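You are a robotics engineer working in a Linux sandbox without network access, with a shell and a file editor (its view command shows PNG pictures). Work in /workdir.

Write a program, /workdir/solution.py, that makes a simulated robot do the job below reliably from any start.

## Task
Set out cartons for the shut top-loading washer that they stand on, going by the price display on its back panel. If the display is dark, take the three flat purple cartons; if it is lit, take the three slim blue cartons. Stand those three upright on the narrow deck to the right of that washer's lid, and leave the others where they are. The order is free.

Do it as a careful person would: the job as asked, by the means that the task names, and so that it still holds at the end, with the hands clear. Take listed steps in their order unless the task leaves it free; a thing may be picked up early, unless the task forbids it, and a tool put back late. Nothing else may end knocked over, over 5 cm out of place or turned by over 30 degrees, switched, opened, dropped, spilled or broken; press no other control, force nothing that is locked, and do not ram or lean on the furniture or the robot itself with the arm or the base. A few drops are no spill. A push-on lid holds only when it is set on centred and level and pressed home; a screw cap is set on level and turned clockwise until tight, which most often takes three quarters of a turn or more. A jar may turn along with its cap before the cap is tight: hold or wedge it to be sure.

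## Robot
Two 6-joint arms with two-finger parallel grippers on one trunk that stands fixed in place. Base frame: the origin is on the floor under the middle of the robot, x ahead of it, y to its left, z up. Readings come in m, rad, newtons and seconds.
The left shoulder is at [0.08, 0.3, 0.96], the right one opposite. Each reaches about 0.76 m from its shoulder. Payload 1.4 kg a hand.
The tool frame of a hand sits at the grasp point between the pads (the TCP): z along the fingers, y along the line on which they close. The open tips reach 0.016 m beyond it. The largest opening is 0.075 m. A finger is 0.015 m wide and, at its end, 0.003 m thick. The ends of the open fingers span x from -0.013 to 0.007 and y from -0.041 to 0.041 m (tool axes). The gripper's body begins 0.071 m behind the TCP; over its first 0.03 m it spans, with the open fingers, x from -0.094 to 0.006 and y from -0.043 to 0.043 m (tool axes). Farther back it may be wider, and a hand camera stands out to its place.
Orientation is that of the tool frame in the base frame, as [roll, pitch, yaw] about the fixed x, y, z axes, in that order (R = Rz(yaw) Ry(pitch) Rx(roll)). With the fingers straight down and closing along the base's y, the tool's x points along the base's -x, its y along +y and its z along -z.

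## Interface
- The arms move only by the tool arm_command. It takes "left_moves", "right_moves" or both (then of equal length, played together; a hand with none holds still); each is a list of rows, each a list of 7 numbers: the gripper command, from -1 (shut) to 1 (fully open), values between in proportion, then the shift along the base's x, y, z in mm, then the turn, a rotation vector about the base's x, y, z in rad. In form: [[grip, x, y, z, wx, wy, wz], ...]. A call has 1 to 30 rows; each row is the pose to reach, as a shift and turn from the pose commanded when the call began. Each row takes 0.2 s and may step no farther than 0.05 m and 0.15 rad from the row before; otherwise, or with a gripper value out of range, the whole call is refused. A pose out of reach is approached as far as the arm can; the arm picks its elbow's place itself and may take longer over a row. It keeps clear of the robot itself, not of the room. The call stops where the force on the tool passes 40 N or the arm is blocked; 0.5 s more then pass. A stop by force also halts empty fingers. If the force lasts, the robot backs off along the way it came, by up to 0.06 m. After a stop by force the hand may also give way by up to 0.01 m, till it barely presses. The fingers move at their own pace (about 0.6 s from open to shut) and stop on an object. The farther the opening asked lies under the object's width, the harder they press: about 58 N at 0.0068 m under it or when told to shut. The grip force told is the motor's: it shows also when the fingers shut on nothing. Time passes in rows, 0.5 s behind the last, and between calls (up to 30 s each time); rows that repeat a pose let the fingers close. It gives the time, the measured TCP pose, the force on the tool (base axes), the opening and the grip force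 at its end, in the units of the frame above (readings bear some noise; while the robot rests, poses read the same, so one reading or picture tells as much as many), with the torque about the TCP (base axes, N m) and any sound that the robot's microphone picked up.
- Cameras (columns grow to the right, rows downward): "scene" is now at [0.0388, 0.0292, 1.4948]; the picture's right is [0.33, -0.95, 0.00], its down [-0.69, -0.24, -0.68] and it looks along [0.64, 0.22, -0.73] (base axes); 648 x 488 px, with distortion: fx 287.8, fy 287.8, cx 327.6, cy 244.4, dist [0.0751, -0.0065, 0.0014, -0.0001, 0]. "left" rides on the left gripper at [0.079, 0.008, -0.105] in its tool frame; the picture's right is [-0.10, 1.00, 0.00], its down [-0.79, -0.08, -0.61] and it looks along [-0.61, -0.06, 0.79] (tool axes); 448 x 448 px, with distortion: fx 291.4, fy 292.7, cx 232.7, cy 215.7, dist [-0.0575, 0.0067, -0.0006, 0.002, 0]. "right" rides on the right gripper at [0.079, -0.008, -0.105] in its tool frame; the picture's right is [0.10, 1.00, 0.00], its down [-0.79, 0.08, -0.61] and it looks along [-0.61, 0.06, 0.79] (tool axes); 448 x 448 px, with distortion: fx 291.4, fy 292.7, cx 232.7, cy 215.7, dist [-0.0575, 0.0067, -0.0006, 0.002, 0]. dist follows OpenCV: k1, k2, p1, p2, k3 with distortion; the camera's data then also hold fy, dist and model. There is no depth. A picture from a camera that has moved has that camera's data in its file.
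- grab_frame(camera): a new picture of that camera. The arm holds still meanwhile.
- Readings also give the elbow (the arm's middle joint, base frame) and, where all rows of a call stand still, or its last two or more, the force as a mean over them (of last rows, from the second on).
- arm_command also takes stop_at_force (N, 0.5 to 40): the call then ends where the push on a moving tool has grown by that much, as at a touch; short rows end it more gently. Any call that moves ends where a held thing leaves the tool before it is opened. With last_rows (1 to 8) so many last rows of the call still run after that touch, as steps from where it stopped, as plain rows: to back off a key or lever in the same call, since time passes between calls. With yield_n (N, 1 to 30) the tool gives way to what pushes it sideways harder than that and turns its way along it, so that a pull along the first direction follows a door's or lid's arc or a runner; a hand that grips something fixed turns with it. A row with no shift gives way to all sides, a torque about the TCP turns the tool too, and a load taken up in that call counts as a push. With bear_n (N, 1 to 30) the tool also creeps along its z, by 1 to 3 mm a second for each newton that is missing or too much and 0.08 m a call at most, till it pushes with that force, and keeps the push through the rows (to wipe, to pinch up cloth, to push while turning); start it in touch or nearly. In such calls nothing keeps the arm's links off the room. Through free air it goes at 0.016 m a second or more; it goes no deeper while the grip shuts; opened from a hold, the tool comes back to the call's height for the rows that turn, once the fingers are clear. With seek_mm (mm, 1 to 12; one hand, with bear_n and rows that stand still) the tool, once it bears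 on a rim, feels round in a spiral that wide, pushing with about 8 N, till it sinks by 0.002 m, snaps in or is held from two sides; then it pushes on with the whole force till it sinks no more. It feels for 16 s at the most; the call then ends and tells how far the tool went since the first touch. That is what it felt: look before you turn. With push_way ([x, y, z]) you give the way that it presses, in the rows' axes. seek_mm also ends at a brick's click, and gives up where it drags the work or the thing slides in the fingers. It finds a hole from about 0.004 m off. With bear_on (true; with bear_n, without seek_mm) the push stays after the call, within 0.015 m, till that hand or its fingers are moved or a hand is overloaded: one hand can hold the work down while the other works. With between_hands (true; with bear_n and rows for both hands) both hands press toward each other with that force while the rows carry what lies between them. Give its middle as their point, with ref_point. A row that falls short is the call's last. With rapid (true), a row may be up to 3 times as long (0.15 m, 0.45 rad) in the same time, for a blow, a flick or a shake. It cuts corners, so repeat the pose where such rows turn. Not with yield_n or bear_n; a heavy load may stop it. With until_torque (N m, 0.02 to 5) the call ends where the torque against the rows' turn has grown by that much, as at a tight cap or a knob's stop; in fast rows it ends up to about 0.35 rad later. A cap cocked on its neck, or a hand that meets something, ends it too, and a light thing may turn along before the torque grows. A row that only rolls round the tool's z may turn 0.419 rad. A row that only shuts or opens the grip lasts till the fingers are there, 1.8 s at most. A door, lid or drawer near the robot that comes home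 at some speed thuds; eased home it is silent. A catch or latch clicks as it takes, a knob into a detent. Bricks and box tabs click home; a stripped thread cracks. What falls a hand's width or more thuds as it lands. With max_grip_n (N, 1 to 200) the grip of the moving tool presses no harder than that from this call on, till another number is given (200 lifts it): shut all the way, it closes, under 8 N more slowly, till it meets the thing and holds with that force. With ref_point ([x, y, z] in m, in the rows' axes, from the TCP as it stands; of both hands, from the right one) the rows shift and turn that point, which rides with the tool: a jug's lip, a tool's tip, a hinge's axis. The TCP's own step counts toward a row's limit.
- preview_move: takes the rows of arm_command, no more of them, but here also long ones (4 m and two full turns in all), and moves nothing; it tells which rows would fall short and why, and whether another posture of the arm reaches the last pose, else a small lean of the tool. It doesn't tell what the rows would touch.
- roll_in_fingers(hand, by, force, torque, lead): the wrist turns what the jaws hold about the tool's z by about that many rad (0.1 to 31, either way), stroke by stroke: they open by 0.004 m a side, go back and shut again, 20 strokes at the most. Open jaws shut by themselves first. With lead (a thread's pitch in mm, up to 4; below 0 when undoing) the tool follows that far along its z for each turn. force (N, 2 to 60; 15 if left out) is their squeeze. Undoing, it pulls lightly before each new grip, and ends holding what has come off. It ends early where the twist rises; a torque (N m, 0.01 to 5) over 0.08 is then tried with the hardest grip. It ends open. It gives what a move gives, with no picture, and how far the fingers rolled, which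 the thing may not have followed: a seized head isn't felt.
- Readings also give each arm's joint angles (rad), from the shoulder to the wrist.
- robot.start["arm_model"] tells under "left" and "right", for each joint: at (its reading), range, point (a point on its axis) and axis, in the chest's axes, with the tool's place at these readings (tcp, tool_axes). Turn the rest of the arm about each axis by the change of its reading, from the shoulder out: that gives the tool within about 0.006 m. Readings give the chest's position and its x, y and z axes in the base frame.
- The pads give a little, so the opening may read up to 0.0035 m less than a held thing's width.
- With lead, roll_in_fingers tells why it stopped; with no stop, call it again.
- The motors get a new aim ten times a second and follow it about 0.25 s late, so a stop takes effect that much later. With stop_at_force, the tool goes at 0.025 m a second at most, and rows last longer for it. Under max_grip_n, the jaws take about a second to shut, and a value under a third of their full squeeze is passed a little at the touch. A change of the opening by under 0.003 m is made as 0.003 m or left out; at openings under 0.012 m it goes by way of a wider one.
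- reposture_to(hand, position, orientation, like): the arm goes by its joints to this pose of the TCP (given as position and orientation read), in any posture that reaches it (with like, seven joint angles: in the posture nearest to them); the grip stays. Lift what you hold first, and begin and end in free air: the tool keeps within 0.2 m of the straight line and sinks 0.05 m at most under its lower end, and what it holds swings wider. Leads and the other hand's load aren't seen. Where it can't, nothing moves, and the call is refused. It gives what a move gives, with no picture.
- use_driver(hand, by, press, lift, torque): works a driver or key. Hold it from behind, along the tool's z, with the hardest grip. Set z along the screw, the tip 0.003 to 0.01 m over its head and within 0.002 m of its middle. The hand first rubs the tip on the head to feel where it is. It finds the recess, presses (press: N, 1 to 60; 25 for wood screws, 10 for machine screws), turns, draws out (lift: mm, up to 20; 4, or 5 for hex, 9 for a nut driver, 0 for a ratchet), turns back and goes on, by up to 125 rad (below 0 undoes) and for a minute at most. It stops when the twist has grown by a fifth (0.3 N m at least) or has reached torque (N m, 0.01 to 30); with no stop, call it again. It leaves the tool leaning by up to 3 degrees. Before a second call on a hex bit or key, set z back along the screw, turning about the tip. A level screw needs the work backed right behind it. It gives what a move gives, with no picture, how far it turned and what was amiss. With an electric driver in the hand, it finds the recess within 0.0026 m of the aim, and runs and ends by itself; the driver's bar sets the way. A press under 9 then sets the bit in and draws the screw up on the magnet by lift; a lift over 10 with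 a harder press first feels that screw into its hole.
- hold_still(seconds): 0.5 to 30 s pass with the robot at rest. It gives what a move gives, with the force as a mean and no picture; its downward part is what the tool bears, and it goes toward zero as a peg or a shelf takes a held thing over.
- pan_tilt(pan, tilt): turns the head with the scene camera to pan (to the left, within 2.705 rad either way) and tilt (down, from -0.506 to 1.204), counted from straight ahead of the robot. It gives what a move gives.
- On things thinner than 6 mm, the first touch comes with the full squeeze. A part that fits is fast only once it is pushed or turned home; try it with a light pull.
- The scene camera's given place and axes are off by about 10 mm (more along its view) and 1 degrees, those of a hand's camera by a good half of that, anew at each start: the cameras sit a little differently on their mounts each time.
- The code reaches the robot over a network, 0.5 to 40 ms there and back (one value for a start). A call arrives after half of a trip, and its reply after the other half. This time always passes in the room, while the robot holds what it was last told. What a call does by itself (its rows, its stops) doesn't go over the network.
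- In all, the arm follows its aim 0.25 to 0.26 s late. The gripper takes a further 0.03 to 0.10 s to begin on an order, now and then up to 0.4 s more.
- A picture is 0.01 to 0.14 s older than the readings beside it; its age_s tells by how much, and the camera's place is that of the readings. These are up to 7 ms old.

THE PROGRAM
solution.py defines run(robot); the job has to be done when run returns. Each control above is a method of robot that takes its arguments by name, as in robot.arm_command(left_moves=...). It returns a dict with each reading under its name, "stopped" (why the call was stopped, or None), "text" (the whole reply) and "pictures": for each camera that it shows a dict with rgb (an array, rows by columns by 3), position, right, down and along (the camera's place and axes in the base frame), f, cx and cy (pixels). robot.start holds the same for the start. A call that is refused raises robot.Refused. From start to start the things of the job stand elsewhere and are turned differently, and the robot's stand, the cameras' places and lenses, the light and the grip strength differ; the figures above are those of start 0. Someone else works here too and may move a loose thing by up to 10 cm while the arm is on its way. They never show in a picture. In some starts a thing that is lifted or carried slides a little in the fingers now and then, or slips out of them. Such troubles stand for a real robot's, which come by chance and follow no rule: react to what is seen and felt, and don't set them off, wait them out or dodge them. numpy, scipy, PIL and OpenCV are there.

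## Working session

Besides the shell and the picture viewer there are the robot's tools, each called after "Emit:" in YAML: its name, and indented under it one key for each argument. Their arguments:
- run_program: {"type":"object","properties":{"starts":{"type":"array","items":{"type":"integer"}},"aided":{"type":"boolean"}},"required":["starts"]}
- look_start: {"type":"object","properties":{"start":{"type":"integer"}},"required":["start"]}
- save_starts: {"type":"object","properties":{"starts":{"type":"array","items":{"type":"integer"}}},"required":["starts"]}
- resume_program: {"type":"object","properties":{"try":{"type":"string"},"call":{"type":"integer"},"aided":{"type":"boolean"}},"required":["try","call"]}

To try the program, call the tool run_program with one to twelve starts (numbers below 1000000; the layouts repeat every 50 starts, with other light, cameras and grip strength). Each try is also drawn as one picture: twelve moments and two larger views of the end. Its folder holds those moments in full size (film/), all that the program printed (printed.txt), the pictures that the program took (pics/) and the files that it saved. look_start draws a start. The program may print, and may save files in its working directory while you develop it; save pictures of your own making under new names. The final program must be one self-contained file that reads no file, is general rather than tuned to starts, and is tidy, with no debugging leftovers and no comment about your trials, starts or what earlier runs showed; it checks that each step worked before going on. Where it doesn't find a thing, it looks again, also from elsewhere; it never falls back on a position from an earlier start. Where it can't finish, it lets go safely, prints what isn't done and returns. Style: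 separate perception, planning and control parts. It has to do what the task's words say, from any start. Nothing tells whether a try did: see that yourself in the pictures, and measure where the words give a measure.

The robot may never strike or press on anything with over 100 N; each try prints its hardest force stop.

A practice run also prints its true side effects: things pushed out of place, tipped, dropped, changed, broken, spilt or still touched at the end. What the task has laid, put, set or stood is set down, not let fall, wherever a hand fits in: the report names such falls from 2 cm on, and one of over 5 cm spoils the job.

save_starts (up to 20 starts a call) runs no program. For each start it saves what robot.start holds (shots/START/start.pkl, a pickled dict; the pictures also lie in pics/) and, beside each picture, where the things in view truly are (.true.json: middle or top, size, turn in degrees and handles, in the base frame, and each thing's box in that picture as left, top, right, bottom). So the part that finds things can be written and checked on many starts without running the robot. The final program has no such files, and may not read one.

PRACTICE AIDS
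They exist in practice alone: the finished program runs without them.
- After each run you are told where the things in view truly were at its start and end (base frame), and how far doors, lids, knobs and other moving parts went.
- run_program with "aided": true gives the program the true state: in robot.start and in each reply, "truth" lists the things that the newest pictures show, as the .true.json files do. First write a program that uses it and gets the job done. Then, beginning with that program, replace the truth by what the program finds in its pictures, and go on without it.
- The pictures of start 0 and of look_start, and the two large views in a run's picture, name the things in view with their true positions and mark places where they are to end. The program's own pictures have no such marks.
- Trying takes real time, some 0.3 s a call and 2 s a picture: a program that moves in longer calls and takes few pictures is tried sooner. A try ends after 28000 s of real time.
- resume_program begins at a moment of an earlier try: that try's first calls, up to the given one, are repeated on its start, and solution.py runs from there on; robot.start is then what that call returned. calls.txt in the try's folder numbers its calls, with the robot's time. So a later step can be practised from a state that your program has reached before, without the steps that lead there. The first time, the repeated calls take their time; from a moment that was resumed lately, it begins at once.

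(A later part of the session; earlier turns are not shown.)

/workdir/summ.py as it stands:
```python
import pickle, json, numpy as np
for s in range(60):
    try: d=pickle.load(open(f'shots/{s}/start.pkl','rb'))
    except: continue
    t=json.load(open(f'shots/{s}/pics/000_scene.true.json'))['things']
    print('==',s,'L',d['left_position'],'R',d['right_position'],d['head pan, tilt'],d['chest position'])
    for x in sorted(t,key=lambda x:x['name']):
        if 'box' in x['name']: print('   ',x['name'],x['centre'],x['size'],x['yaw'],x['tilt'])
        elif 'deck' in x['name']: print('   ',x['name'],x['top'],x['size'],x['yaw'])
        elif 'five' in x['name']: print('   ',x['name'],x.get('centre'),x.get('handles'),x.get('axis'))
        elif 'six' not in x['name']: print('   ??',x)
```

```bash
cd /workdir; mkdir -p w; cat > common.py <<'E'
import pickle, json, numpy as np, cv2
def load(s):
    d=pickle.load(open(f'shots/{s}/start.pkl','rb'))
    t=json.load(open(f'shots/{s}/pics/000_scene.true.json'))['things']
    return d,t
def proj(p,P):
    P=np.atleast_2d(np.asarray(P,float))
    R=np.array([p['right'],p['down'],p['along']])
    c=(P-p['position'])@R.T
    x=c[:,0]/c[:,2];y=c[:,1]/c[:,2]
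    k1,k2,p1,p2,k3=p['dist']
    r2=x*x+y*y
    f=1+k1*r2+k2*r2*r2+k3*r2**3
    xd=x*f+2*p1*x*y+p2*(r2+2*x*x); yd=y*f+p1*(r2+2*y*y)+2*p2*x*y
    return np.stack([p['f']*xd+p['cx'],p['fy']*yd+p['cy']],1)
E
cat > mos.py <<'E'
from common import *
import sys
for k in range(3):
    tiles=[]
    for s in range(k*20,k*20+20):
        d,t=load(s); p=d['pictures']['scene']
        lid=[x for x in t if x['name']=='washer five lid'][0]
        c=np.array(lid['centre'])+[0.1,-0.08,0.05]
        u,v=proj(p,c)[0]
        im=cv2.getRectSubPix(p['rgb'],(260,200),(u,v))
        im=cv2.resize(im,None,fx=1.5,fy=1.5,interpolation=cv2.INTER_CUBIC)
        cv2.putText(im,str(s),(5,25),0,0.9,(255,255,0),2)
        tiles.append(im)
    M=np.vstack([np.hstack(tiles[i*5:i*5+5]) for i in range(4)])
    cv2.imwrite(f'w/mos{k}.png',M[:,:,::-1])
E
python3 mos.py; python3 summ.py | awk '/== 29/,/== 50/' | grep -v deck
```

```text
== 29 L [0.3047, 0.2994, 0.8848] R [0.3027, -0.3004, 0.8843] [0.038, 0.86] [0.0, -0.0, 0.96]
    dryer sheet box [0.73, 0.243, 0.932] [0.07, 0.09, 0.026] -90.0 0
    dye catcher box [0.596, 0.006, 0.984] [0.09, 0.035, 0.13] 54.0 0
    dye catcher box [0.606, 0.121, 0.984] [0.09, 0.035, 0.13] 177.0 0
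    dye catcher box [0.601, 0.211, 0.984] [0.09, 0.035, 0.13] -153.0 0
    washer five lid [0.658, 0.157, 0.915] [[0.499, 0.157, 0.937]] [0.0, 1.0, 0.0]
== 30 L [0.306, 0.2979, 0.8843] R [0.3048, -0.301, 0.8841] [0.014, 0.89] [0.0, -0.0002, 0.9602]
    dye catcher box [0.54, -0.124, 0.984] [0.09, 0.035, 0.13] 0.0 0
    dye catcher box [0.571, -0.031, 0.984] [0.09, 0.035, 0.13] -20.0 0
    dye catcher box [0.559, 0.146, 0.984] [0.09, 0.035, 0.13] -167.0 0
    washer five lid [0.658, 0.057, 0.915] [[0.499, 0.057, 0.937]] [0.0, 1.0, 0.0]
== 31 L [0.2996, 0.2447, 0.8857] R [0.2994, -0.2443, 0.8847] [0.328, 0.778] [-0.0001, -0.0, 0.96]
    dryer sheet box [0.68, 0.261, 0.932] [0.07, 0.09, 0.026] -90.0 0
    dryer sheet box [0.68, 0.151, 0.932] [0.07, 0.09, 0.026] -90.0 0
    dryer sheet box [0.68, 0.371, 0.932] [0.07, 0.09, 0.026] -90.0 0
    dye catcher box [0.498, 0.115, 0.984] [0.09, 0.035, 0.13] -51.0 0
    dye catcher box [0.584, 0.265, 0.984] [0.09, 0.035, 0.13] -64.0 0
    dye catcher box [0.477, 0.315, 0.984] [0.09, 0.035, 0.13] -43.0 0
    washer five lid [0.608, 0.207, 0.915] [[0.449, 0.207, 0.937]] [0.0, 1.0, 0.0]
== 32 L [0.3023, 0.2999, 0.8878] R [0.3063, -0.2977, 0.8843] [0.333, 0.819] [-0.0, 0.0001, 0.9599]
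    dryer sheet box [0.734, 0.28, 0.932] [0.07, 0.09, 0.026] -90.0 0
    dye catcher box [0.475, 0.001, 0.984] [0.09, 0.035, 0.13] 132.0 0
    dye catcher box [0.568, 0.172, 0.984] [0.09, 0.035, 0.13] 175.0 0
    dye catcher box [0.612, 0.293, 0.984] [0.09, 0.035, 0.13] 99.0 0
    washer five lid [0.608, 0.157, 0.915] [[0.449, 0.157, 0.937]] [0.0, 1.0, 0.0]
== 33 L [0.3058, 0.3007, 0.8849] R [0.3061, -0.3007, 0.8844] [-0.143, 0.962] [0.0, 0.0001, 0.9599]
    dye catcher box [0.655, -0.041, 0.984] [0.09, 0.035, 0.13] 118.0 0
    dye catcher box [0.564, 0.065, 0.984] [0.09, 0.035, 0.13] -44.0 0
    dye catcher box [0.528, 0.169, 0.984] [0.09, 0.035, 0.13] 159.0 0
    washer five lid [0.608, 0.107, 0.915] [[0.449, 0.107, 0.937]] [0.0, 1.0, 0.0]
== 34 L [0.3059, 0.3027, 1.0316] R [0.2379, -0.4617, 1.0341] [0.105, 0.756] [0.0, 0.0001, 0.9601]
    dryer sheet box [0.63, 0.327, 0.932] [0.07, 0.09, 0.026] -90.0 0
    dryer sheet box [0.63, 0.217, 0.932] [0.07, 0.09, 0.026] -90.0 0
    dryer sheet box [0.63, 0.107, 0.932] [0.07, 0.09, 0.026] -90.0 0
    dye catcher box [0.434, 0.04, 0.984] [0.09, 0.035, 0.13] -101.0 0
    dye catcher box [0.501, 0.103, 0.984] [0.09, 0.035, 0.13] -95.0 0
    dye catcher box [0.473, 0.233, 0.984] [0.09, 0.035, 0.13] -6.0 0
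    washer five lid [0.558, 0.157, 0.915] [[0.399, 0.157, 0.937]] [0.0, 1.0, 0.0]
== 35 L [0.3067, 0.3005, 0.8854] R [0.3057, -0.3018, 0.8843] [0.3, 0.775] [-0.0, 0.0, 0.9599]
    dye catcher box [0.691, 0.055, 0.984] [0.09, 0.035, 0.13] 15.0 0
    dye catcher box [0.557, 0.051, 0.984] [0.09, 0.035, 0.13] 40.0 0
    dye catcher box [0.531, 0.32, 0.984] [0.09, 0.035, 0.13] -142.0 0
    washer five lid [0.658, 0.207, 0.915] [[0.499, 0.207, 0.937]] [0.0, 1.0, 0.0]
== 36 L [0.3053, 0.3007, 0.8848] R [0.3068, -0.3006, 0.8847] [0.171, 0.771] [-0.0, 0.0001, 0.96]
    dye catcher box [0.556, 0.09, 0.984] [0.09, 0.035, 0.13] 52.0 0
    dye catcher box [0.704, 0.128, 0.984] [0.09, 0.035, 0.13] -87.0 0
    dye catcher box [0.58, 0.183, 0.984] [0.09, 0.035, 0.13] -1.0 0
    washer five lid [0.658, 0.157, 0.915] [[0.499, 0.157, 0.937]] [0.0, 1.0, 0.0]
== 37 L [0.3059, 0.3002, 1.033] R [0.238, -0.4614, 1.034] [-0.021, 0.991] [0.0, -0.0, 0.9601]
    dryer sheet box [0.686, 0.18, 0.932] [0.07, 0.09, 0.026] -90.0 0
    dye catcher box [0.568, 0.01, 0.984] [0.09, 0.035, 0.13] -123.0 0
    dye catcher box [0.47, 0.001, 0.984] [0.09, 0.035, 0.13] -112.0 0
    dye catcher box [0.574, 0.221, 0.984] [0.09, 0.035, 0.13] 99.0 0
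    washer five lid [0.558, 0.057, 0.915] [[0.399, 0.057, 0.937]] [0.0, 1.0, 0.0]
== 38 L [0.3071, 0.2999, 0.8855] R [0.3066, -0.2979, 0.8846] [0.103, 0.841] [-0.0001, 0.0, 0.9596]
    dryer sheet box [0.68, 0.295, 0.932] [0.07, 0.09, 0.026] -90.0 0
    dryer sheet box [0.68, 0.185, 0.932] [0.07, 0.09, 0.026] -90.0 0
    dye catcher box [0.512, 0.057, 0.984] [0.09, 0.035, 0.13] 73.0 0
    dye catcher box [0.597, 0.064, 0.984] [0.09, 0.035, 0.13] 96.0 0
    dye catcher box [0.508, 0.229, 0.984] [0.09, 0.035, 0.13] -117.0 0
    washer five lid [0.608, 0.207, 0.915] [[0.449, 0.207, 0.937]] [0.0, 1.0, 0.0]
== 39 L [0.2929, 0.378, 0.8847] R [0.3067, -0.3023, 0.8844] [0.136, 0.826] [0.0001, 0.0, 0.9601]
    dryer sheet box [0.711, 0.28, 0.932] [0.07, 0.09, 0.026] -90.0 0
    dye catcher box [0.558, -0.001, 0.984] [0.09, 0.035, 0.13] 117.0 0
    dye catcher box [0.559, 0.122, 0.984] [0.09, 0.035, 0.13] -28.0 0
    dye catcher box [0.483, 0.25, 0.984] [0.09, 0.035, 0.13] 153.0 0
    washer five lid [0.608, 0.157, 0.915] [[0.449, 0.157, 0.937]] [0.0, 1.0, 0.0]
== 40 L [0.237, 0.4635, 1.0344] R [0.2357, -0.4594, 1.0343] [0.15, 0.806] [-0.0001, 0.0001, 0.9601]
    dye catcher box [0.541, 0.064, 0.984] [0.09, 0.035, 0.13] 4.0 0
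    dye catcher box [0.44, 0.168, 0.984] [0.09, 0.035, 0.13] 82.0 0
    dye catcher box [0.578, 0.249, 0.984] [0.09, 0.035, 0.13] -97.0 0
== 41 L [0.3037, 0.3025, 0.8873] R [0.2986, -0.2441, 0.8843] [0.152, 0.789] [0.0001, -0.0002, 0.9601]
    dryer sheet box [0.68, 0.344, 0.932] [0.07, 0.09, 0.026] -90.0 0
    dryer sheet box [0.68, 0.234, 0.932] [0.07, 0.09, 0.026] -90.0 0
    dryer sheet box [0.68, 0.124, 0.932] [0.07, 0.09, 0.026] -90.0 0
    dye catcher box [0.468, 0.086, 0.984] [0.09, 0.035, 0.13] -103.0 0
    dye catcher box [0.578, 0.148, 0.984] [0.09, 0.035, 0.13] 76.0 0
    dye catcher box [0.519, 0.34, 0.984] [0.09, 0.035, 0.13] -155.0 0
    washer five lid [0.608, 0.207, 0.915] [[0.449, 0.207, 0.937]] [0.0, 1.0, 0.0]
== 42 L [0.2995, 0.2438, 0.8844] R [0.3029, -0.3002, 0.8844] [0.152, 0.784] [0.0001, 0.0001, 0.9602]
    dryer sheet box [0.68, 0.191, 0.932] [0.07, 0.09, 0.026] -90.0 0
    dryer sheet box [0.68, 0.301, 0.932] [0.07, 0.09, 0.026] -90.0 0
    dryer sheet box [0.68, 0.081, 0.932] [0.07, 0.09, 0.026] -90.0 0
    dye catcher box [0.573, 0.068, 0.984] [0.09, 0.035, 0.13] -13.0 0
    dye catcher box [0.567, 0.218, 0.984] [0.09, 0.035, 0.13] -172.0 0
    dye catcher box [0.558, 0.29, 0.984] [0.09, 0.035, 0.13] -18.0 0
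    washer five lid [0.608, 0.207, 0.915] [[0.449, 0.207, 0.937]] [0.0, 1.0, 0.0]
== 43 L [0.3021, 0.3008, 0.8883] R [0.3075, -0.3025, 0.8846] [0.312, 0.983] [0.0001, 0.0001, 0.9601]
    dryer sheet box [0.73, 0.242, 0.932] [0.07, 0.09, 0.026] -90.0 0
    dye catcher box [0.558, -0.011, 0.984] [0.09, 0.035, 0.13] -43.0 0
    dye catcher box [0.614, 0.091, 0.984] [0.09, 0.035, 0.13] -152.0 0
    dye catcher box [0.556, 0.169, 0.984] [0.09, 0.035, 0.13] -6.0 0
    washer five lid [0.658, 0.157, 0.915] [[0.499, 0.157, 0.937]] [0.0, 1.0, 0.0]
== 44 L [0.3054, 0.3014, 1.033] R [0.2368, -0.4624, 1.0346] [-0.077, 0.915] [0.0001, 0.0, 0.9602]
    dryer sheet box [0.663, 0.33, 0.932] [0.07, 0.09, 0.026] -90.0 0
    dryer sheet box [0.663, 0.22, 0.932] [0.07, 0.09, 0.026] -90.0 0
    dryer sheet box [0.663, 0.11, 0.932] [0.07, 0.09, 0.026] -90.0 0
    dye catcher box [0.44, 0.096, 0.984] [0.09, 0.035, 0.13] 40.0 0
    dye catcher box [0.545, 0.096, 0.984] [0.09, 0.035, 0.13] 6.0 0
    dye catcher box [0.48, 0.203, 0.984] [0.09, 0.035, 0.13] 162.0 0
    washer five lid [0.558, 0.207, 0.915] [[0.399, 0.207, 0.937]] [0.0, 1.0, 0.0]
== 45 L [0.3052, 0.2996, 0.8843] R [0.3058, -0.2997, 0.8843] [-0.08, 0.775] [-0.0002, -0.0, 0.96]
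    dryer sheet box [0.68, 0.329, 0.932] [0.07, 0.09, 0.026] -90.0 0
    dryer sheet box [0.68, 0.219, 0.932] [0.07, 0.09, 0.026] -90.0 0
    dryer sheet box [0.68, 0.109, 0.932] [0.07, 0.09, 0.026] -90.0 0
    dye catcher box [0.6, 0.014, 0.984] [0.09, 0.035, 0.13] 1.0 0
    dye catcher box [0.556, 0.174, 0.984] [0.09, 0.035, 0.13] -84.0 0
    dye catcher box [0.508, 0.264, 0.984] [0.09, 0.035, 0.13] -163.0 0
    washer five lid [0.608, 0.157, 0.915] [[0.449, 0.157, 0.937]] [0.0, 1.0, 0.0]
== 46 L [0.3095, 0.3002, 1.0328] R [0.2366, -0.4627, 1.0344] [0.147, 0.864] [-0.0001, -0.0, 0.96]
    dryer sheet box [0.63, 0.267, 0.932] [0.07, 0.09, 0.026] -90.0 0
    dryer sheet box [0.63, 0.377, 0.932] [0.07, 0.09, 0.026] -90.0 0
    dryer sheet box [0.63, 0.157, 0.932] [0.07, 0.09, 0.026] -90.0 0
    dye catcher box [0.428, 0.061, 0.984] [0.09, 0.035, 0.13] 81.0 0
    dye catcher box [0.515, 0.223, 0.984] [0.09, 0.035, 0.13] 141.0 0
    dye catcher box [0.506, 0.329, 0.984] [0.09, 0.035, 0.13] 170.0 0
    washer five lid [0.558, 0.207, 0.915] [[0.399, 0.207, 0.937]] [0.0, 1.0, 0.0]
== 47 L [0.3056, 0.2993, 1.0333] R [0.2368, -0.4635, 1.0348] [-0.01, 0.85] [-0.0001, -0.0001, 0.96]
    dryer sheet box [0.703, 0.27, 0.932] [0.07, 0.09, 0.026] -90.0 0
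    dryer sheet box [0.703, 0.38, 0.932] [0.07, 0.09, 0.026] -90.0 0
    dryer sheet box [0.703, 0.16, 0.932] [0.07, 0.09, 0.026] -90.0 0
    dye catcher box [0.536, 0.124, 0.984] [0.09, 0.035, 0.13] -13.0 0
    dye catcher box [0.435, 0.209, 0.984] [0.09, 0.035, 0.13] -78.0 0
    dye catcher box [0.623, 0.223, 0.984] [0.09, 0.035, 0.13] 89.0 0
    washer five lid [0.558, 0.257, 0.915] [[0.399, 0.257, 0.937]] [0.0, 1.0, 0.0]
== 48 L [0.3062, 0.3016, 0.8843] R [0.3017, -0.298, 0.8842] [0.154, 0.791] [-0.0, 0.0001, 0.9599]
    dryer sheet box [0.72, 0.28, 0.932] [0.07, 0.09, 0.026] -90.0 0
    dryer sheet box [0.72, 0.17, 0.932] [0.07, 0.09, 0.026] -90.0 0
    dye catcher box [0.478, 0.022, 0.984] [0.09, 0.035, 0.13] -123.0 0
    dye catcher box [0.571, 0.113, 0.984] [0.09, 0.035, 0.13] 167.0 0
    dye catcher box [0.555, 0.334, 0.984] [0.09, 0.035, 0.13] 172.0 0
    washer five lid [0.608, 0.157, 0.915] [[0.449, 0.157, 0.937]] [0.0, 1.0, 0.0]
== 49 L [0.303, 0.3023, 1.0323] R [0.2381, -0.4619, 1.0339] [0.309, 0.81] [-0.0, 0.0002, 0.96]
    dryer sheet box [0.682, 0.28, 0.932] [0.07, 0.09, 0.026] -90.0 0
    dryer sheet box [0.682, 0.17, 0.932] [0.07, 0.09, 0.026] -90.0 0
    dye catcher box [0.473, 0.007, 0.984] [0.09, 0.035, 0.13] -148.0 0
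    dye catcher box [0.499, 0.148, 0.984] [0.09, 0.035, 0.13] 109.0 0
    dye catcher box [0.521, 0.3, 0.984] [0.09, 0.035, 0.13] 32.0 0
    washer five lid [0.558, 0.157, 0.915] [[0.399, 0.157, 0.937]] [0.0, 1.0, 0.0]
== 50 L [0.3066, 0.3031, 0.885] R [0.3069, -0.2999, 0.8847] [0.026, 0.721] [-0.0, -0.0002, 0.9599]Traceback (most recent call last):
  File "/workdir/mos.py", line 7, in <module>
    lid=[x for x in t if x['name']=='washer five lid'][0]
        ~~~~~~~~~~~~~~~~~~~~~~~~~~~~~~~~~~~~~~~~~~~~~~^^^
IndexError: list index out of range
```

View /workdir/w/mos0.png

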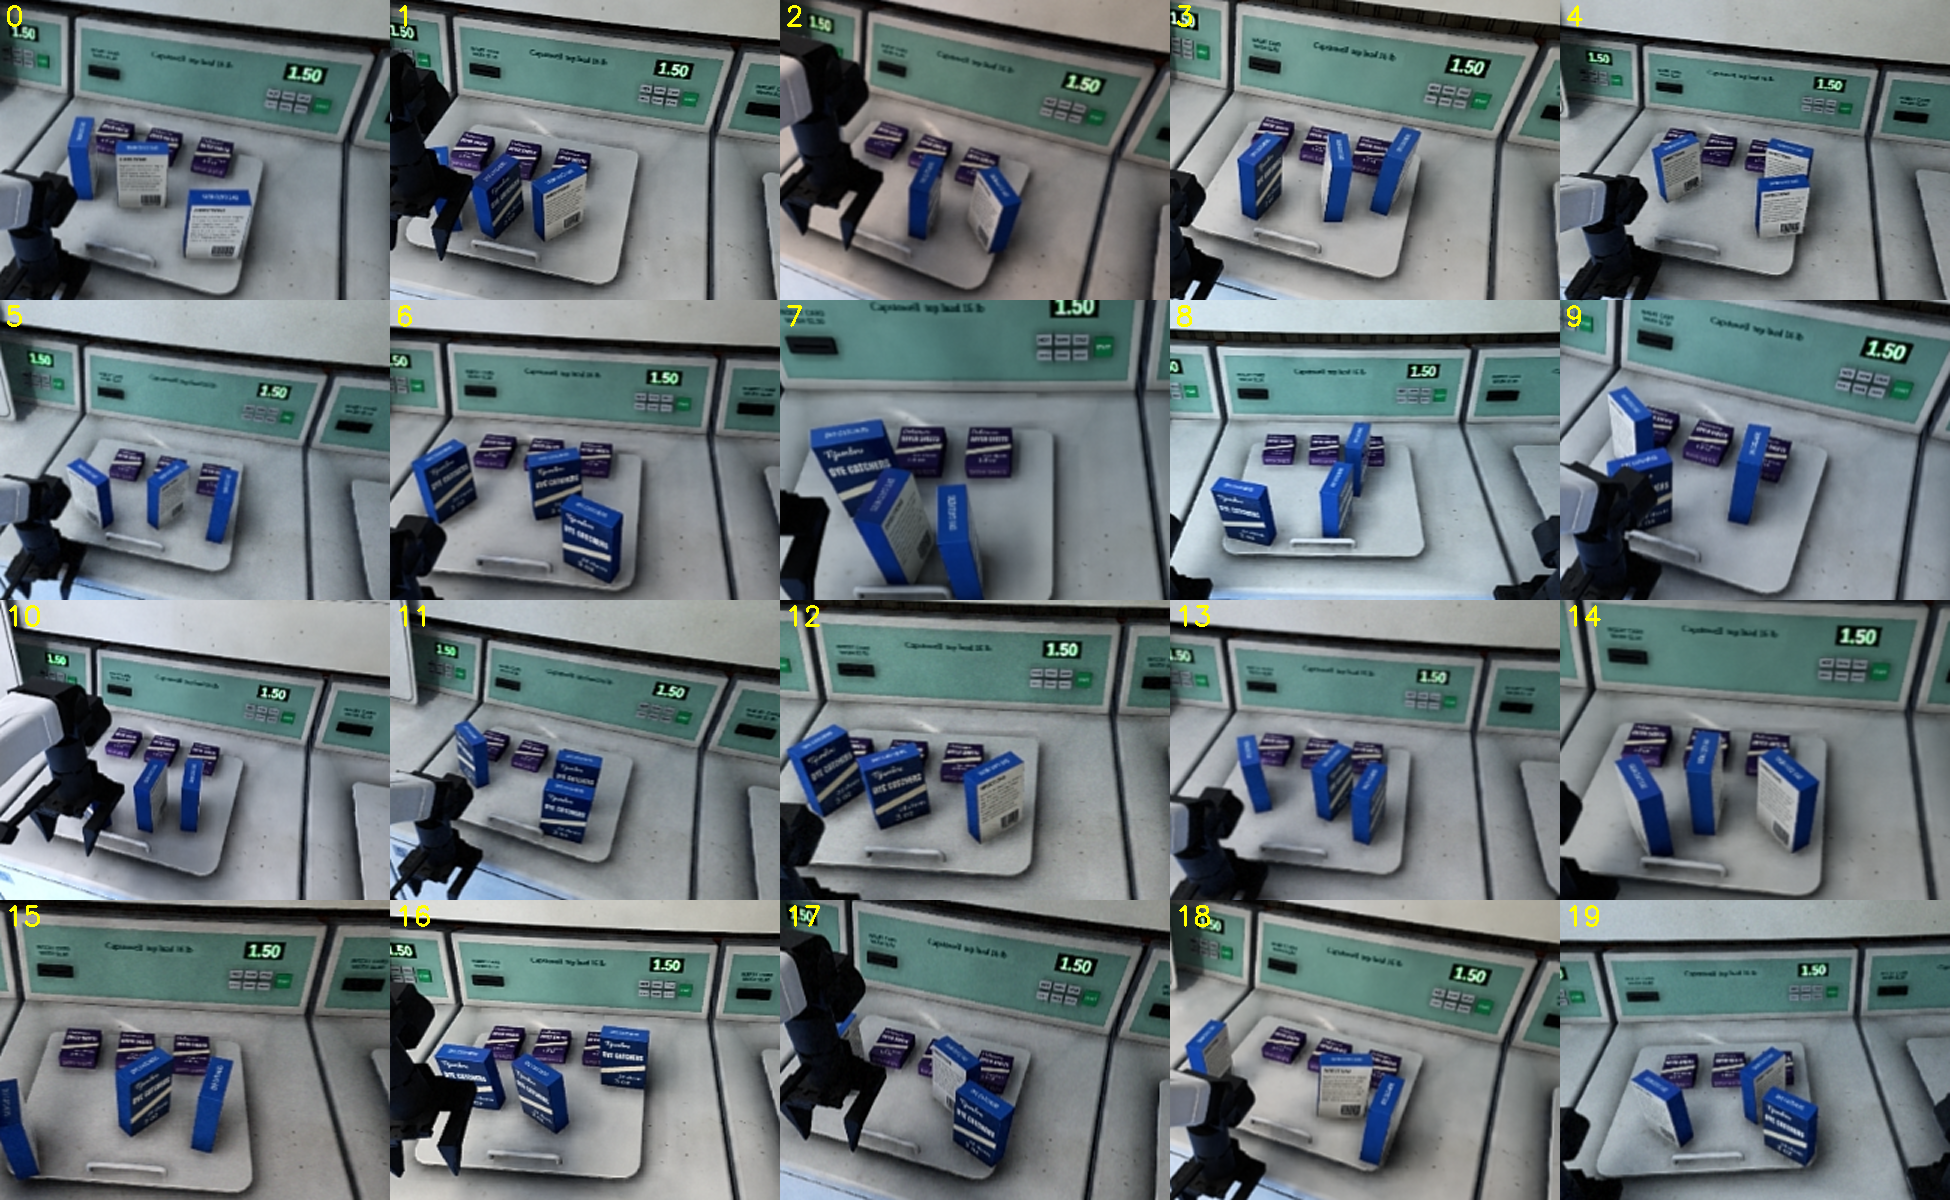

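```bash
cd /workdir; sed -i "s/lid=\[x for x in t if x\['name'\]=='washer five lid'\]\[0\]/lid=([x for x in t if x['name']=='washer five lid']+[{'centre':[0.558,0.207,0.915]}])[0]/" mos.py; python3 mos.py; cat shots/40/pics/000_scene.true.json; python3 - <<'E'
from common import *
for s in range(60):
    d,t=load(s); p=d['pictures']
    print(s, [ (round(p[c]['f']), p[c]['rgb'].shape[:2], p[c].get('model')) for c in p], p['scene']['position'])
E
```

```text
{"time_s": 0.0, "things": [{"name": "dye catcher box", "centre": [0.541, 0.064, 0.984], "size": [0.09, 0.035, 0.13], "yaw": 4.0, "tilt": 0, "foot_top_z": [0.919, 1.049], "box": [325, 216, 342, 278]}, {"name": "washer five deck", "top": [0.555, -0.12, 0.908], "size": [0.12, 0.4], "yaw": -90.0}, {"name": "dye catcher box", "centre": [0.44, 0.168, 0.984], "size": [0.09, 0.035, 0.13], "yaw": 82.0, "tilt": 0, "foot_top_z": [0.919, 1.049], "box": [257, 246, 306, 300]}, {"name": "dye catcher box", "centre": [0.578, 0.249, 0.984], "size": [0.09, 0.035, 0.13], "yaw": -97.0, "tilt": 0, "foot_top_z": [0.919, 1.049], "box": [242, 205, 287, 251]}, {"name": "washer six lid", "centre": [0.558, -0.501, 0.915], "handles": [[0.399, -0.501, 0.937]], "moves": "turns", "axis": [0.0, 1.0, 0.0], "pivot": [0.742, -0.501, 0.915], "now": -0.0, "shut_open": [0.0, 99.0], "box": [463, 226, 668, 366]}]}0 [(288, (488, 648), 'radial'), (291, (448, 448), 'radial'), (291, (448, 448), 'radial')] [0.0388 0.0292 1.4948]
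1 [(264, (488, 648), 'radial'), (291, (448, 448), 'radial'), (291, (448, 448), 'radial')] [0.0385 0.0215 1.4911]
2 [(252, (488, 648), 'radial'), (291, (448, 448), 'radial'), (291, (448, 448), 'radial')] [0.0285 0.0362 1.4856]
3 [(270, (488, 648), 'radial'), (291, (448, 448), 'radial'), (291, (448, 448), 'radial')] [0.0315 0.0258 1.4843]
4 [(245, (488, 648), 'radial'), (291, (448, 448), 'radial'), (291, (448, 448), 'radial')] [0.0499 0.0197 1.5095]
5 [(228, (488, 648), 'radial'), (291, (448, 448), 'radial'), (291, (448, 448), 'radial')] [0.0374 0.0201 1.4894]
6 [(291, (488, 648), 'radial'), (291, (448, 448), 'radial'), (291, (448, 448), 'radial')] [0.0508 0.0143 1.5092]
7 [(318, (488, 648), 'radial'), (291, (448, 448), 'radial'), (291, (448, 448), 'radial')] [ 3.0900e-02 -1.0000e-04  1.4791e+00]
8 [(245, (488, 648), 'radial'), (291, (448, 448), 'radial'), (291, (448, 448), 'radial')] [0.0425 0.0022 1.493 ]
9 [(311, (488, 648), 'radial'), (291, (448, 448), 'radial'), (291, (448, 448), 'radial')] [0.0323 0.0303 1.4871]
10 [(228, (488, 648), 'radial'), (291, (448, 448), 'radial'), (291, (448, 448), 'radial')] [0.0431 0.0296 1.5017]
11 [(233, (488, 648), 'radial'), (291, (448, 448), 'radial'), (291, (448, 448), 'radial')] [0.0384 0.0345 1.4972]
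12 [(314, (488, 648), 'radial'), (291, (448, 448), 'radial'), (291, (448, 448), 'radial')] [0.045  0.0071 1.4973]
13 [(248, (488, 648), 'radial'), (291, (448, 448), 'radial'), (291, (448, 448), 'radial')] [0.045  0.0127 1.4983]
14 [(317, (488, 648), 'radial'), (291, (448, 448), 'radial'), (291, (448, 448), 'radial')] [0.0397 0.0119 1.4903]
15 [(276, (488, 648), 'radial'), (291, (448, 448), 'radial'), (291, (448, 448), 'radial')] [0.0403 0.009  1.4907]
16 [(253, (488, 648), 'radial'), (291, (448, 448), 'radial'), (291, (448, 448), 'radial')] [0.0469 0.0082 1.5003]
17 [(262, (488, 648), 'radial'), (291, (448, 448), 'radial'), (291, (448, 448), 'radial')] [0.0323 0.0286 1.4862]
18 [(274, (488, 648), 'radial'), (291, (448, 448), 'radial'), (291, (448, 448), 'radial')] [0.0363 0.0344 1.4942]
19 [(247, (488, 648), 'radial'), (291, (448, 448), 'radial'), (291, (448, 448), 'radial')] [ 0.0487 -0.0058  1.5034]
20 [(242, (488, 648), 'radial'), (291, (448, 448), 'radial'), (291, (448, 448), 'radial')] [0.0388 0.0203 1.4913]
21 [(252, (488, 648), 'radial'), (291, (448, 448), 'radial'), (291, (448, 448), 'radial')] [0.0232 0.0369 1.4807]
22 [(280, (488, 648), 'radial'), (291, (448, 448), 'radial'), (291, (448, 448), 'radial')] [0.029  0.0209 1.4801]
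23 [(293, (488, 648), 'radial'), (291, (448, 448), 'radial'), (291, (448, 448), 'radial')] [0.0477 0.0107 1.5023]
24 [(270, (488, 648), 'radial'), (291, (448, 448), 'radial'), (291, (448, 448), 'radial')] [0.0436 0.0039 1.4947]
25 [(242, (488, 648), 'radial'), (291, (448, 448), 'radial'), (291, (448, 448), 'radial')] [0.049  0.0074 1.5041]
26 [(230, (488, 648), 'radial'), (291, (448, 448), 'radial'), (291, (448, 448), 'radial')] [0.0442 0.0034 1.4956]
27 [(243, (488, 648), 'radial'), (291, (448, 448), 'radial'), (291, (448, 448), 'radial')] [0.0405 0.0351 1.5006]
28 [(272, (488, 648), 'radial'), (291, (448, 448), 'radial'), (291, (448, 448), 'radial')] [ 4.5600e-02 -3.0000e-04  1.4976e+00]
29 [(275, (488, 648), 'radial'), (291, (448, 448), 'radial'), (291, (448, 448), 'radial')] [0.0414 0.0033 1.4916]
30 [(259, (488, 648), 'radial'), (291, (448, 448), 'radial'), (291, (448, 448), 'radial')] [3.950e-02 1.200e-03 1.489e+00]
31 [(292, (488, 648), 'radial'), (291, (448, 448), 'radial'), (291, (448, 448), 'radial')] [0.0415 0.0298 1.4989]
32 [(291, (488, 648), 'radial'), (291, (448, 448), 'radial'), (291, (448, 448), 'radial')] [0.0391 0.0295 1.4954]
33 [(319, (488, 648), 'radial'), (291, (448, 448), 'radial'), (291, (448, 448), 'radial')] [ 0.0338 -0.0115  1.4831]
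34 [(277, (488, 648), 'radial'), (291, (448, 448), 'radial'), (291, (448, 448), 'radial')] [0.0471 0.0099 1.5011]
35 [(293, (488, 648), 'radial'), (291, (448, 448), 'radial'), (291, (448, 448), 'radial')] [0.0424 0.0273 1.4993]
36 [(245, (488, 648), 'radial'), (291, (448, 448), 'radial'), (291, (448, 448), 'radial')] [0.0454 0.0159 1.4996]
37 [(284, (488, 648), 'radial'), (291, (448, 448), 'radial'), (291, (448, 448), 'radial')] [ 0.0325 -0.0016  1.4807]
38 [(231, (488, 648), 'radial'), (291, (448, 448), 'radial'), (291, (448, 448), 'radial')] [0.0422 0.009  1.4933]
39 [(248, (488, 648), 'radial'), (291, (448, 448), 'radial'), (291, (448, 448), 'radial')] [0.0428 0.0122 1.4948]
40 [(280, (488, 648), 'radial'), (291, (448, 448), 'radial'), (291, (448, 448), 'radial')] [0.0438 0.0135 1.4965]
41 [(302, (488, 648), 'radial'), (291, (448, 448), 'radial'), (291, (448, 448), 'radial')] [0.0448 0.014  1.498 ]
42 [(256, (488, 648), 'radial'), (291, (448, 448), 'radial'), (291, (448, 448), 'radial')] [0.045  0.0139 1.4984]
43 [(254, (488, 648), 'radial'), (291, (448, 448), 'radial'), (291, (448, 448), 'radial')] [0.0292 0.0243 1.4814]
44 [(253, (488, 648), 'radial'), (291, (448, 448), 'radial'), (291, (448, 448), 'radial')] [ 0.0377 -0.0065  1.4869]
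45 [(249, (488, 648), 'radial'), (291, (448, 448), 'radial'), (291, (448, 448), 'radial')] [ 0.0463 -0.0075  1.4994]
46 [(235, (488, 648), 'radial'), (291, (448, 448), 'radial'), (291, (448, 448), 'radial')] [0.0403 0.0128 1.4913]
47 [(293, (488, 648), 'radial'), (291, (448, 448), 'radial'), (291, (448, 448), 'radial')] [ 4.2100e-02 -9.0000e-04  1.4924e+00]
48 [(284, (488, 648), 'radial'), (291, (448, 448), 'radial'), (291, (448, 448), 'radial')] [0.0445 0.014  1.4978]
49 [(248, (488, 648), 'radial'), (291, (448, 448), 'radial'), (291, (448, 448), 'radial')] [0.0403 0.0276 1.4961]
50 [(319, (488, 648), 'radial'), (291, (448, 448), 'radial'), (291, (448, 448), 'radial')] [0.0494 0.0025 1.5043]
51 [(319, (488, 648), 'radial'), (291, (448, 448), 'radial'), (291, (448, 448), 'radial')] [0.0369 0.0345 1.4949]
52 [(263, (488, 648), 'radial'), (291, (448, 448), 'radial'), (291, (448, 448), 'radial')] [0.031  0.0435 1.493 ]
53 [(293, (488, 648), 'radial'), (291, (448, 448), 'radial'), (291, (448, 448), 'radial')] [ 0.0445 -0.0048  1.4962]
54 [(294, (488, 648), 'radial'), (291, (448, 448), 'radial'), (291, (448, 448), 'radial')] [0.0476 0.0151 1.5031]
55 [(242, (488, 648), 'radial'), (291, (448, 448), 'radial'), (291, (448, 448), 'radial')] [0.0474 0.0067 1.5012]
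56 [(286, (488, 648), 'radial'), (291, (448, 448), 'radial'), (291, (448, 448), 'radial')] [0.038  0.0205 1.4903]
57 [(281, (488, 648), 'radial'), (291, (448, 448), 'radial'), (291, (448, 448), 'radial')] [0.043  0.0083 1.4944]
58 [(284, (488, 648), 'radial'), (291, (448, 448), 'radial'), (291, (448, 448), 'radial')] [ 0.0436 -0.0037  1.4949]
59 [(272, (488, 648), 'radial'), (291, (448, 448), 'radial'), (291, (448, 448), 'radial')] [0.0503 0.0079 1.5067]
```

View /workdir/w/mos1.png

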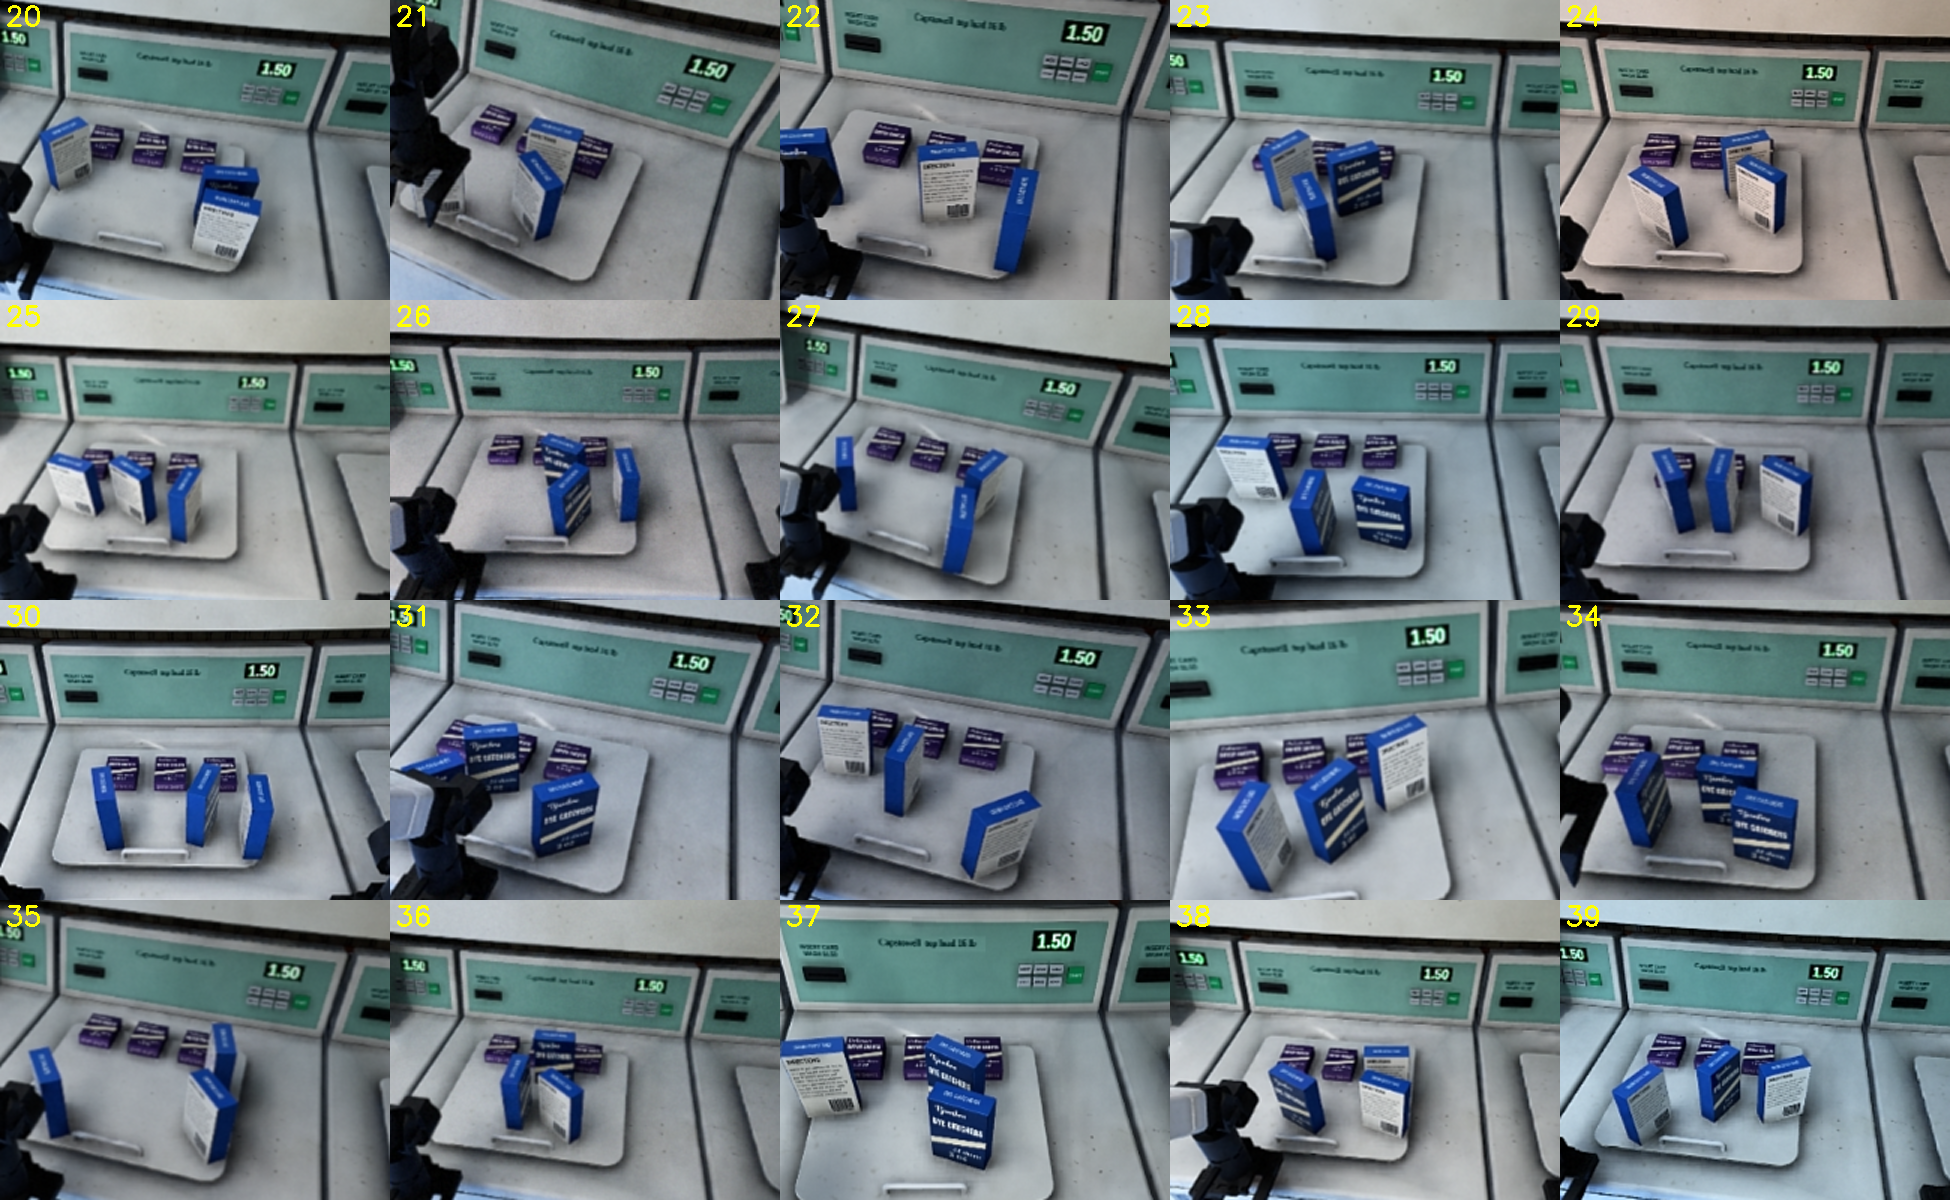

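View /workdir/w/mos2.png

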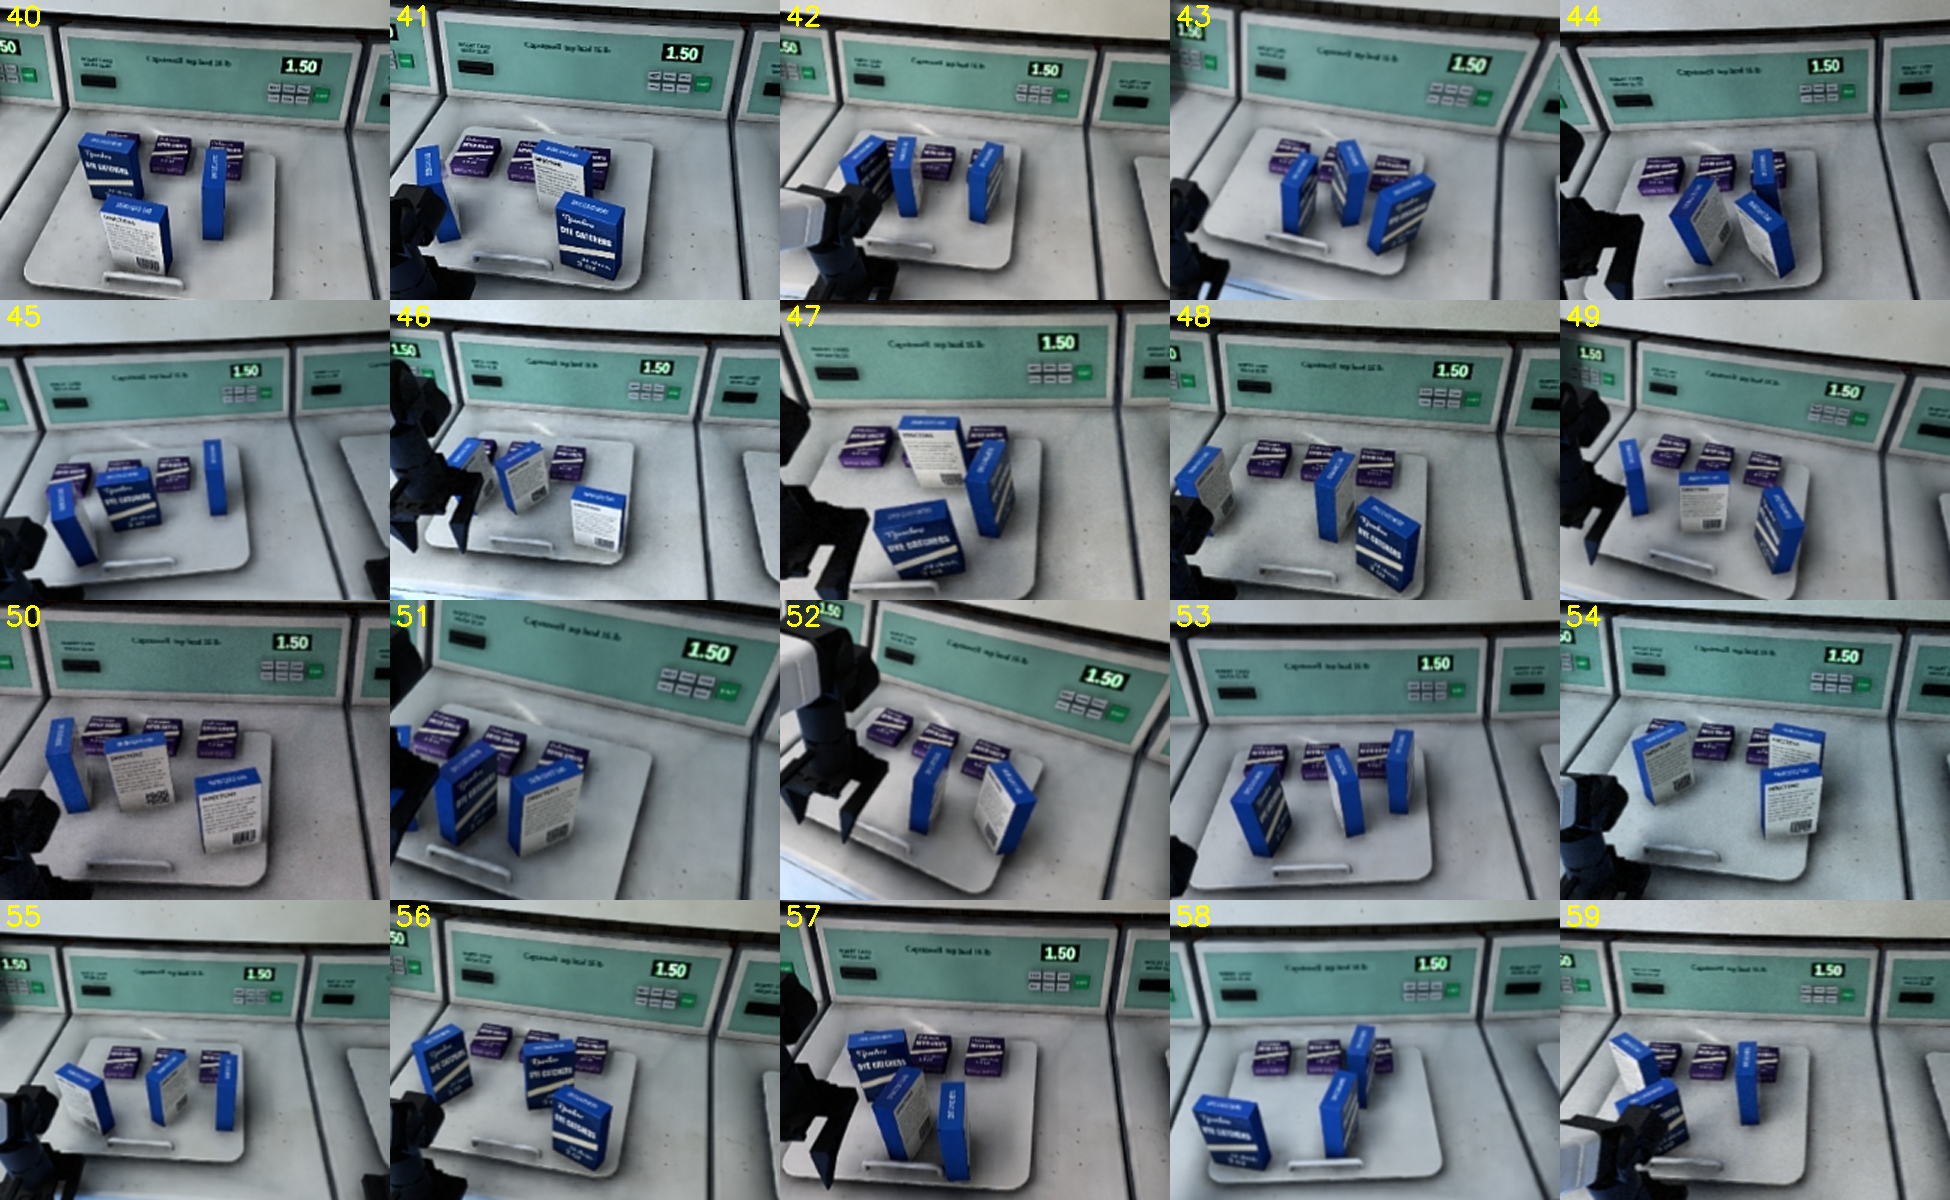

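```bash
cd /workdir; python3 - <<'E'
from common import *
d,t=load(50); im=d['pictures']['scene']['rgb']
a=cv2.resize(im,None,fx=1.5,fy=1.5,interpolation=cv2.INTER_CUBIC)
d,t=load(10); im=d['pictures']['scene']['rgb']
b=cv2.resize(im,None,fx=1.5,fy=1.5,interpolation=cv2.INTER_CUBIC)
M=np.hstack([a,b]); M=(255*(M/255.)**0.7).astype(np.uint8)
cv2.imwrite('w/a.png',M[:,:,::-1])
T=[]
for s in (1,7,21,46):
    d,t=load(s); T.append(d['pictures']['left']['rgb'])
cv2.imwrite('w/b.png',np.hstack(T)[:,:,::-1])
E
```

```text
(no output)
```

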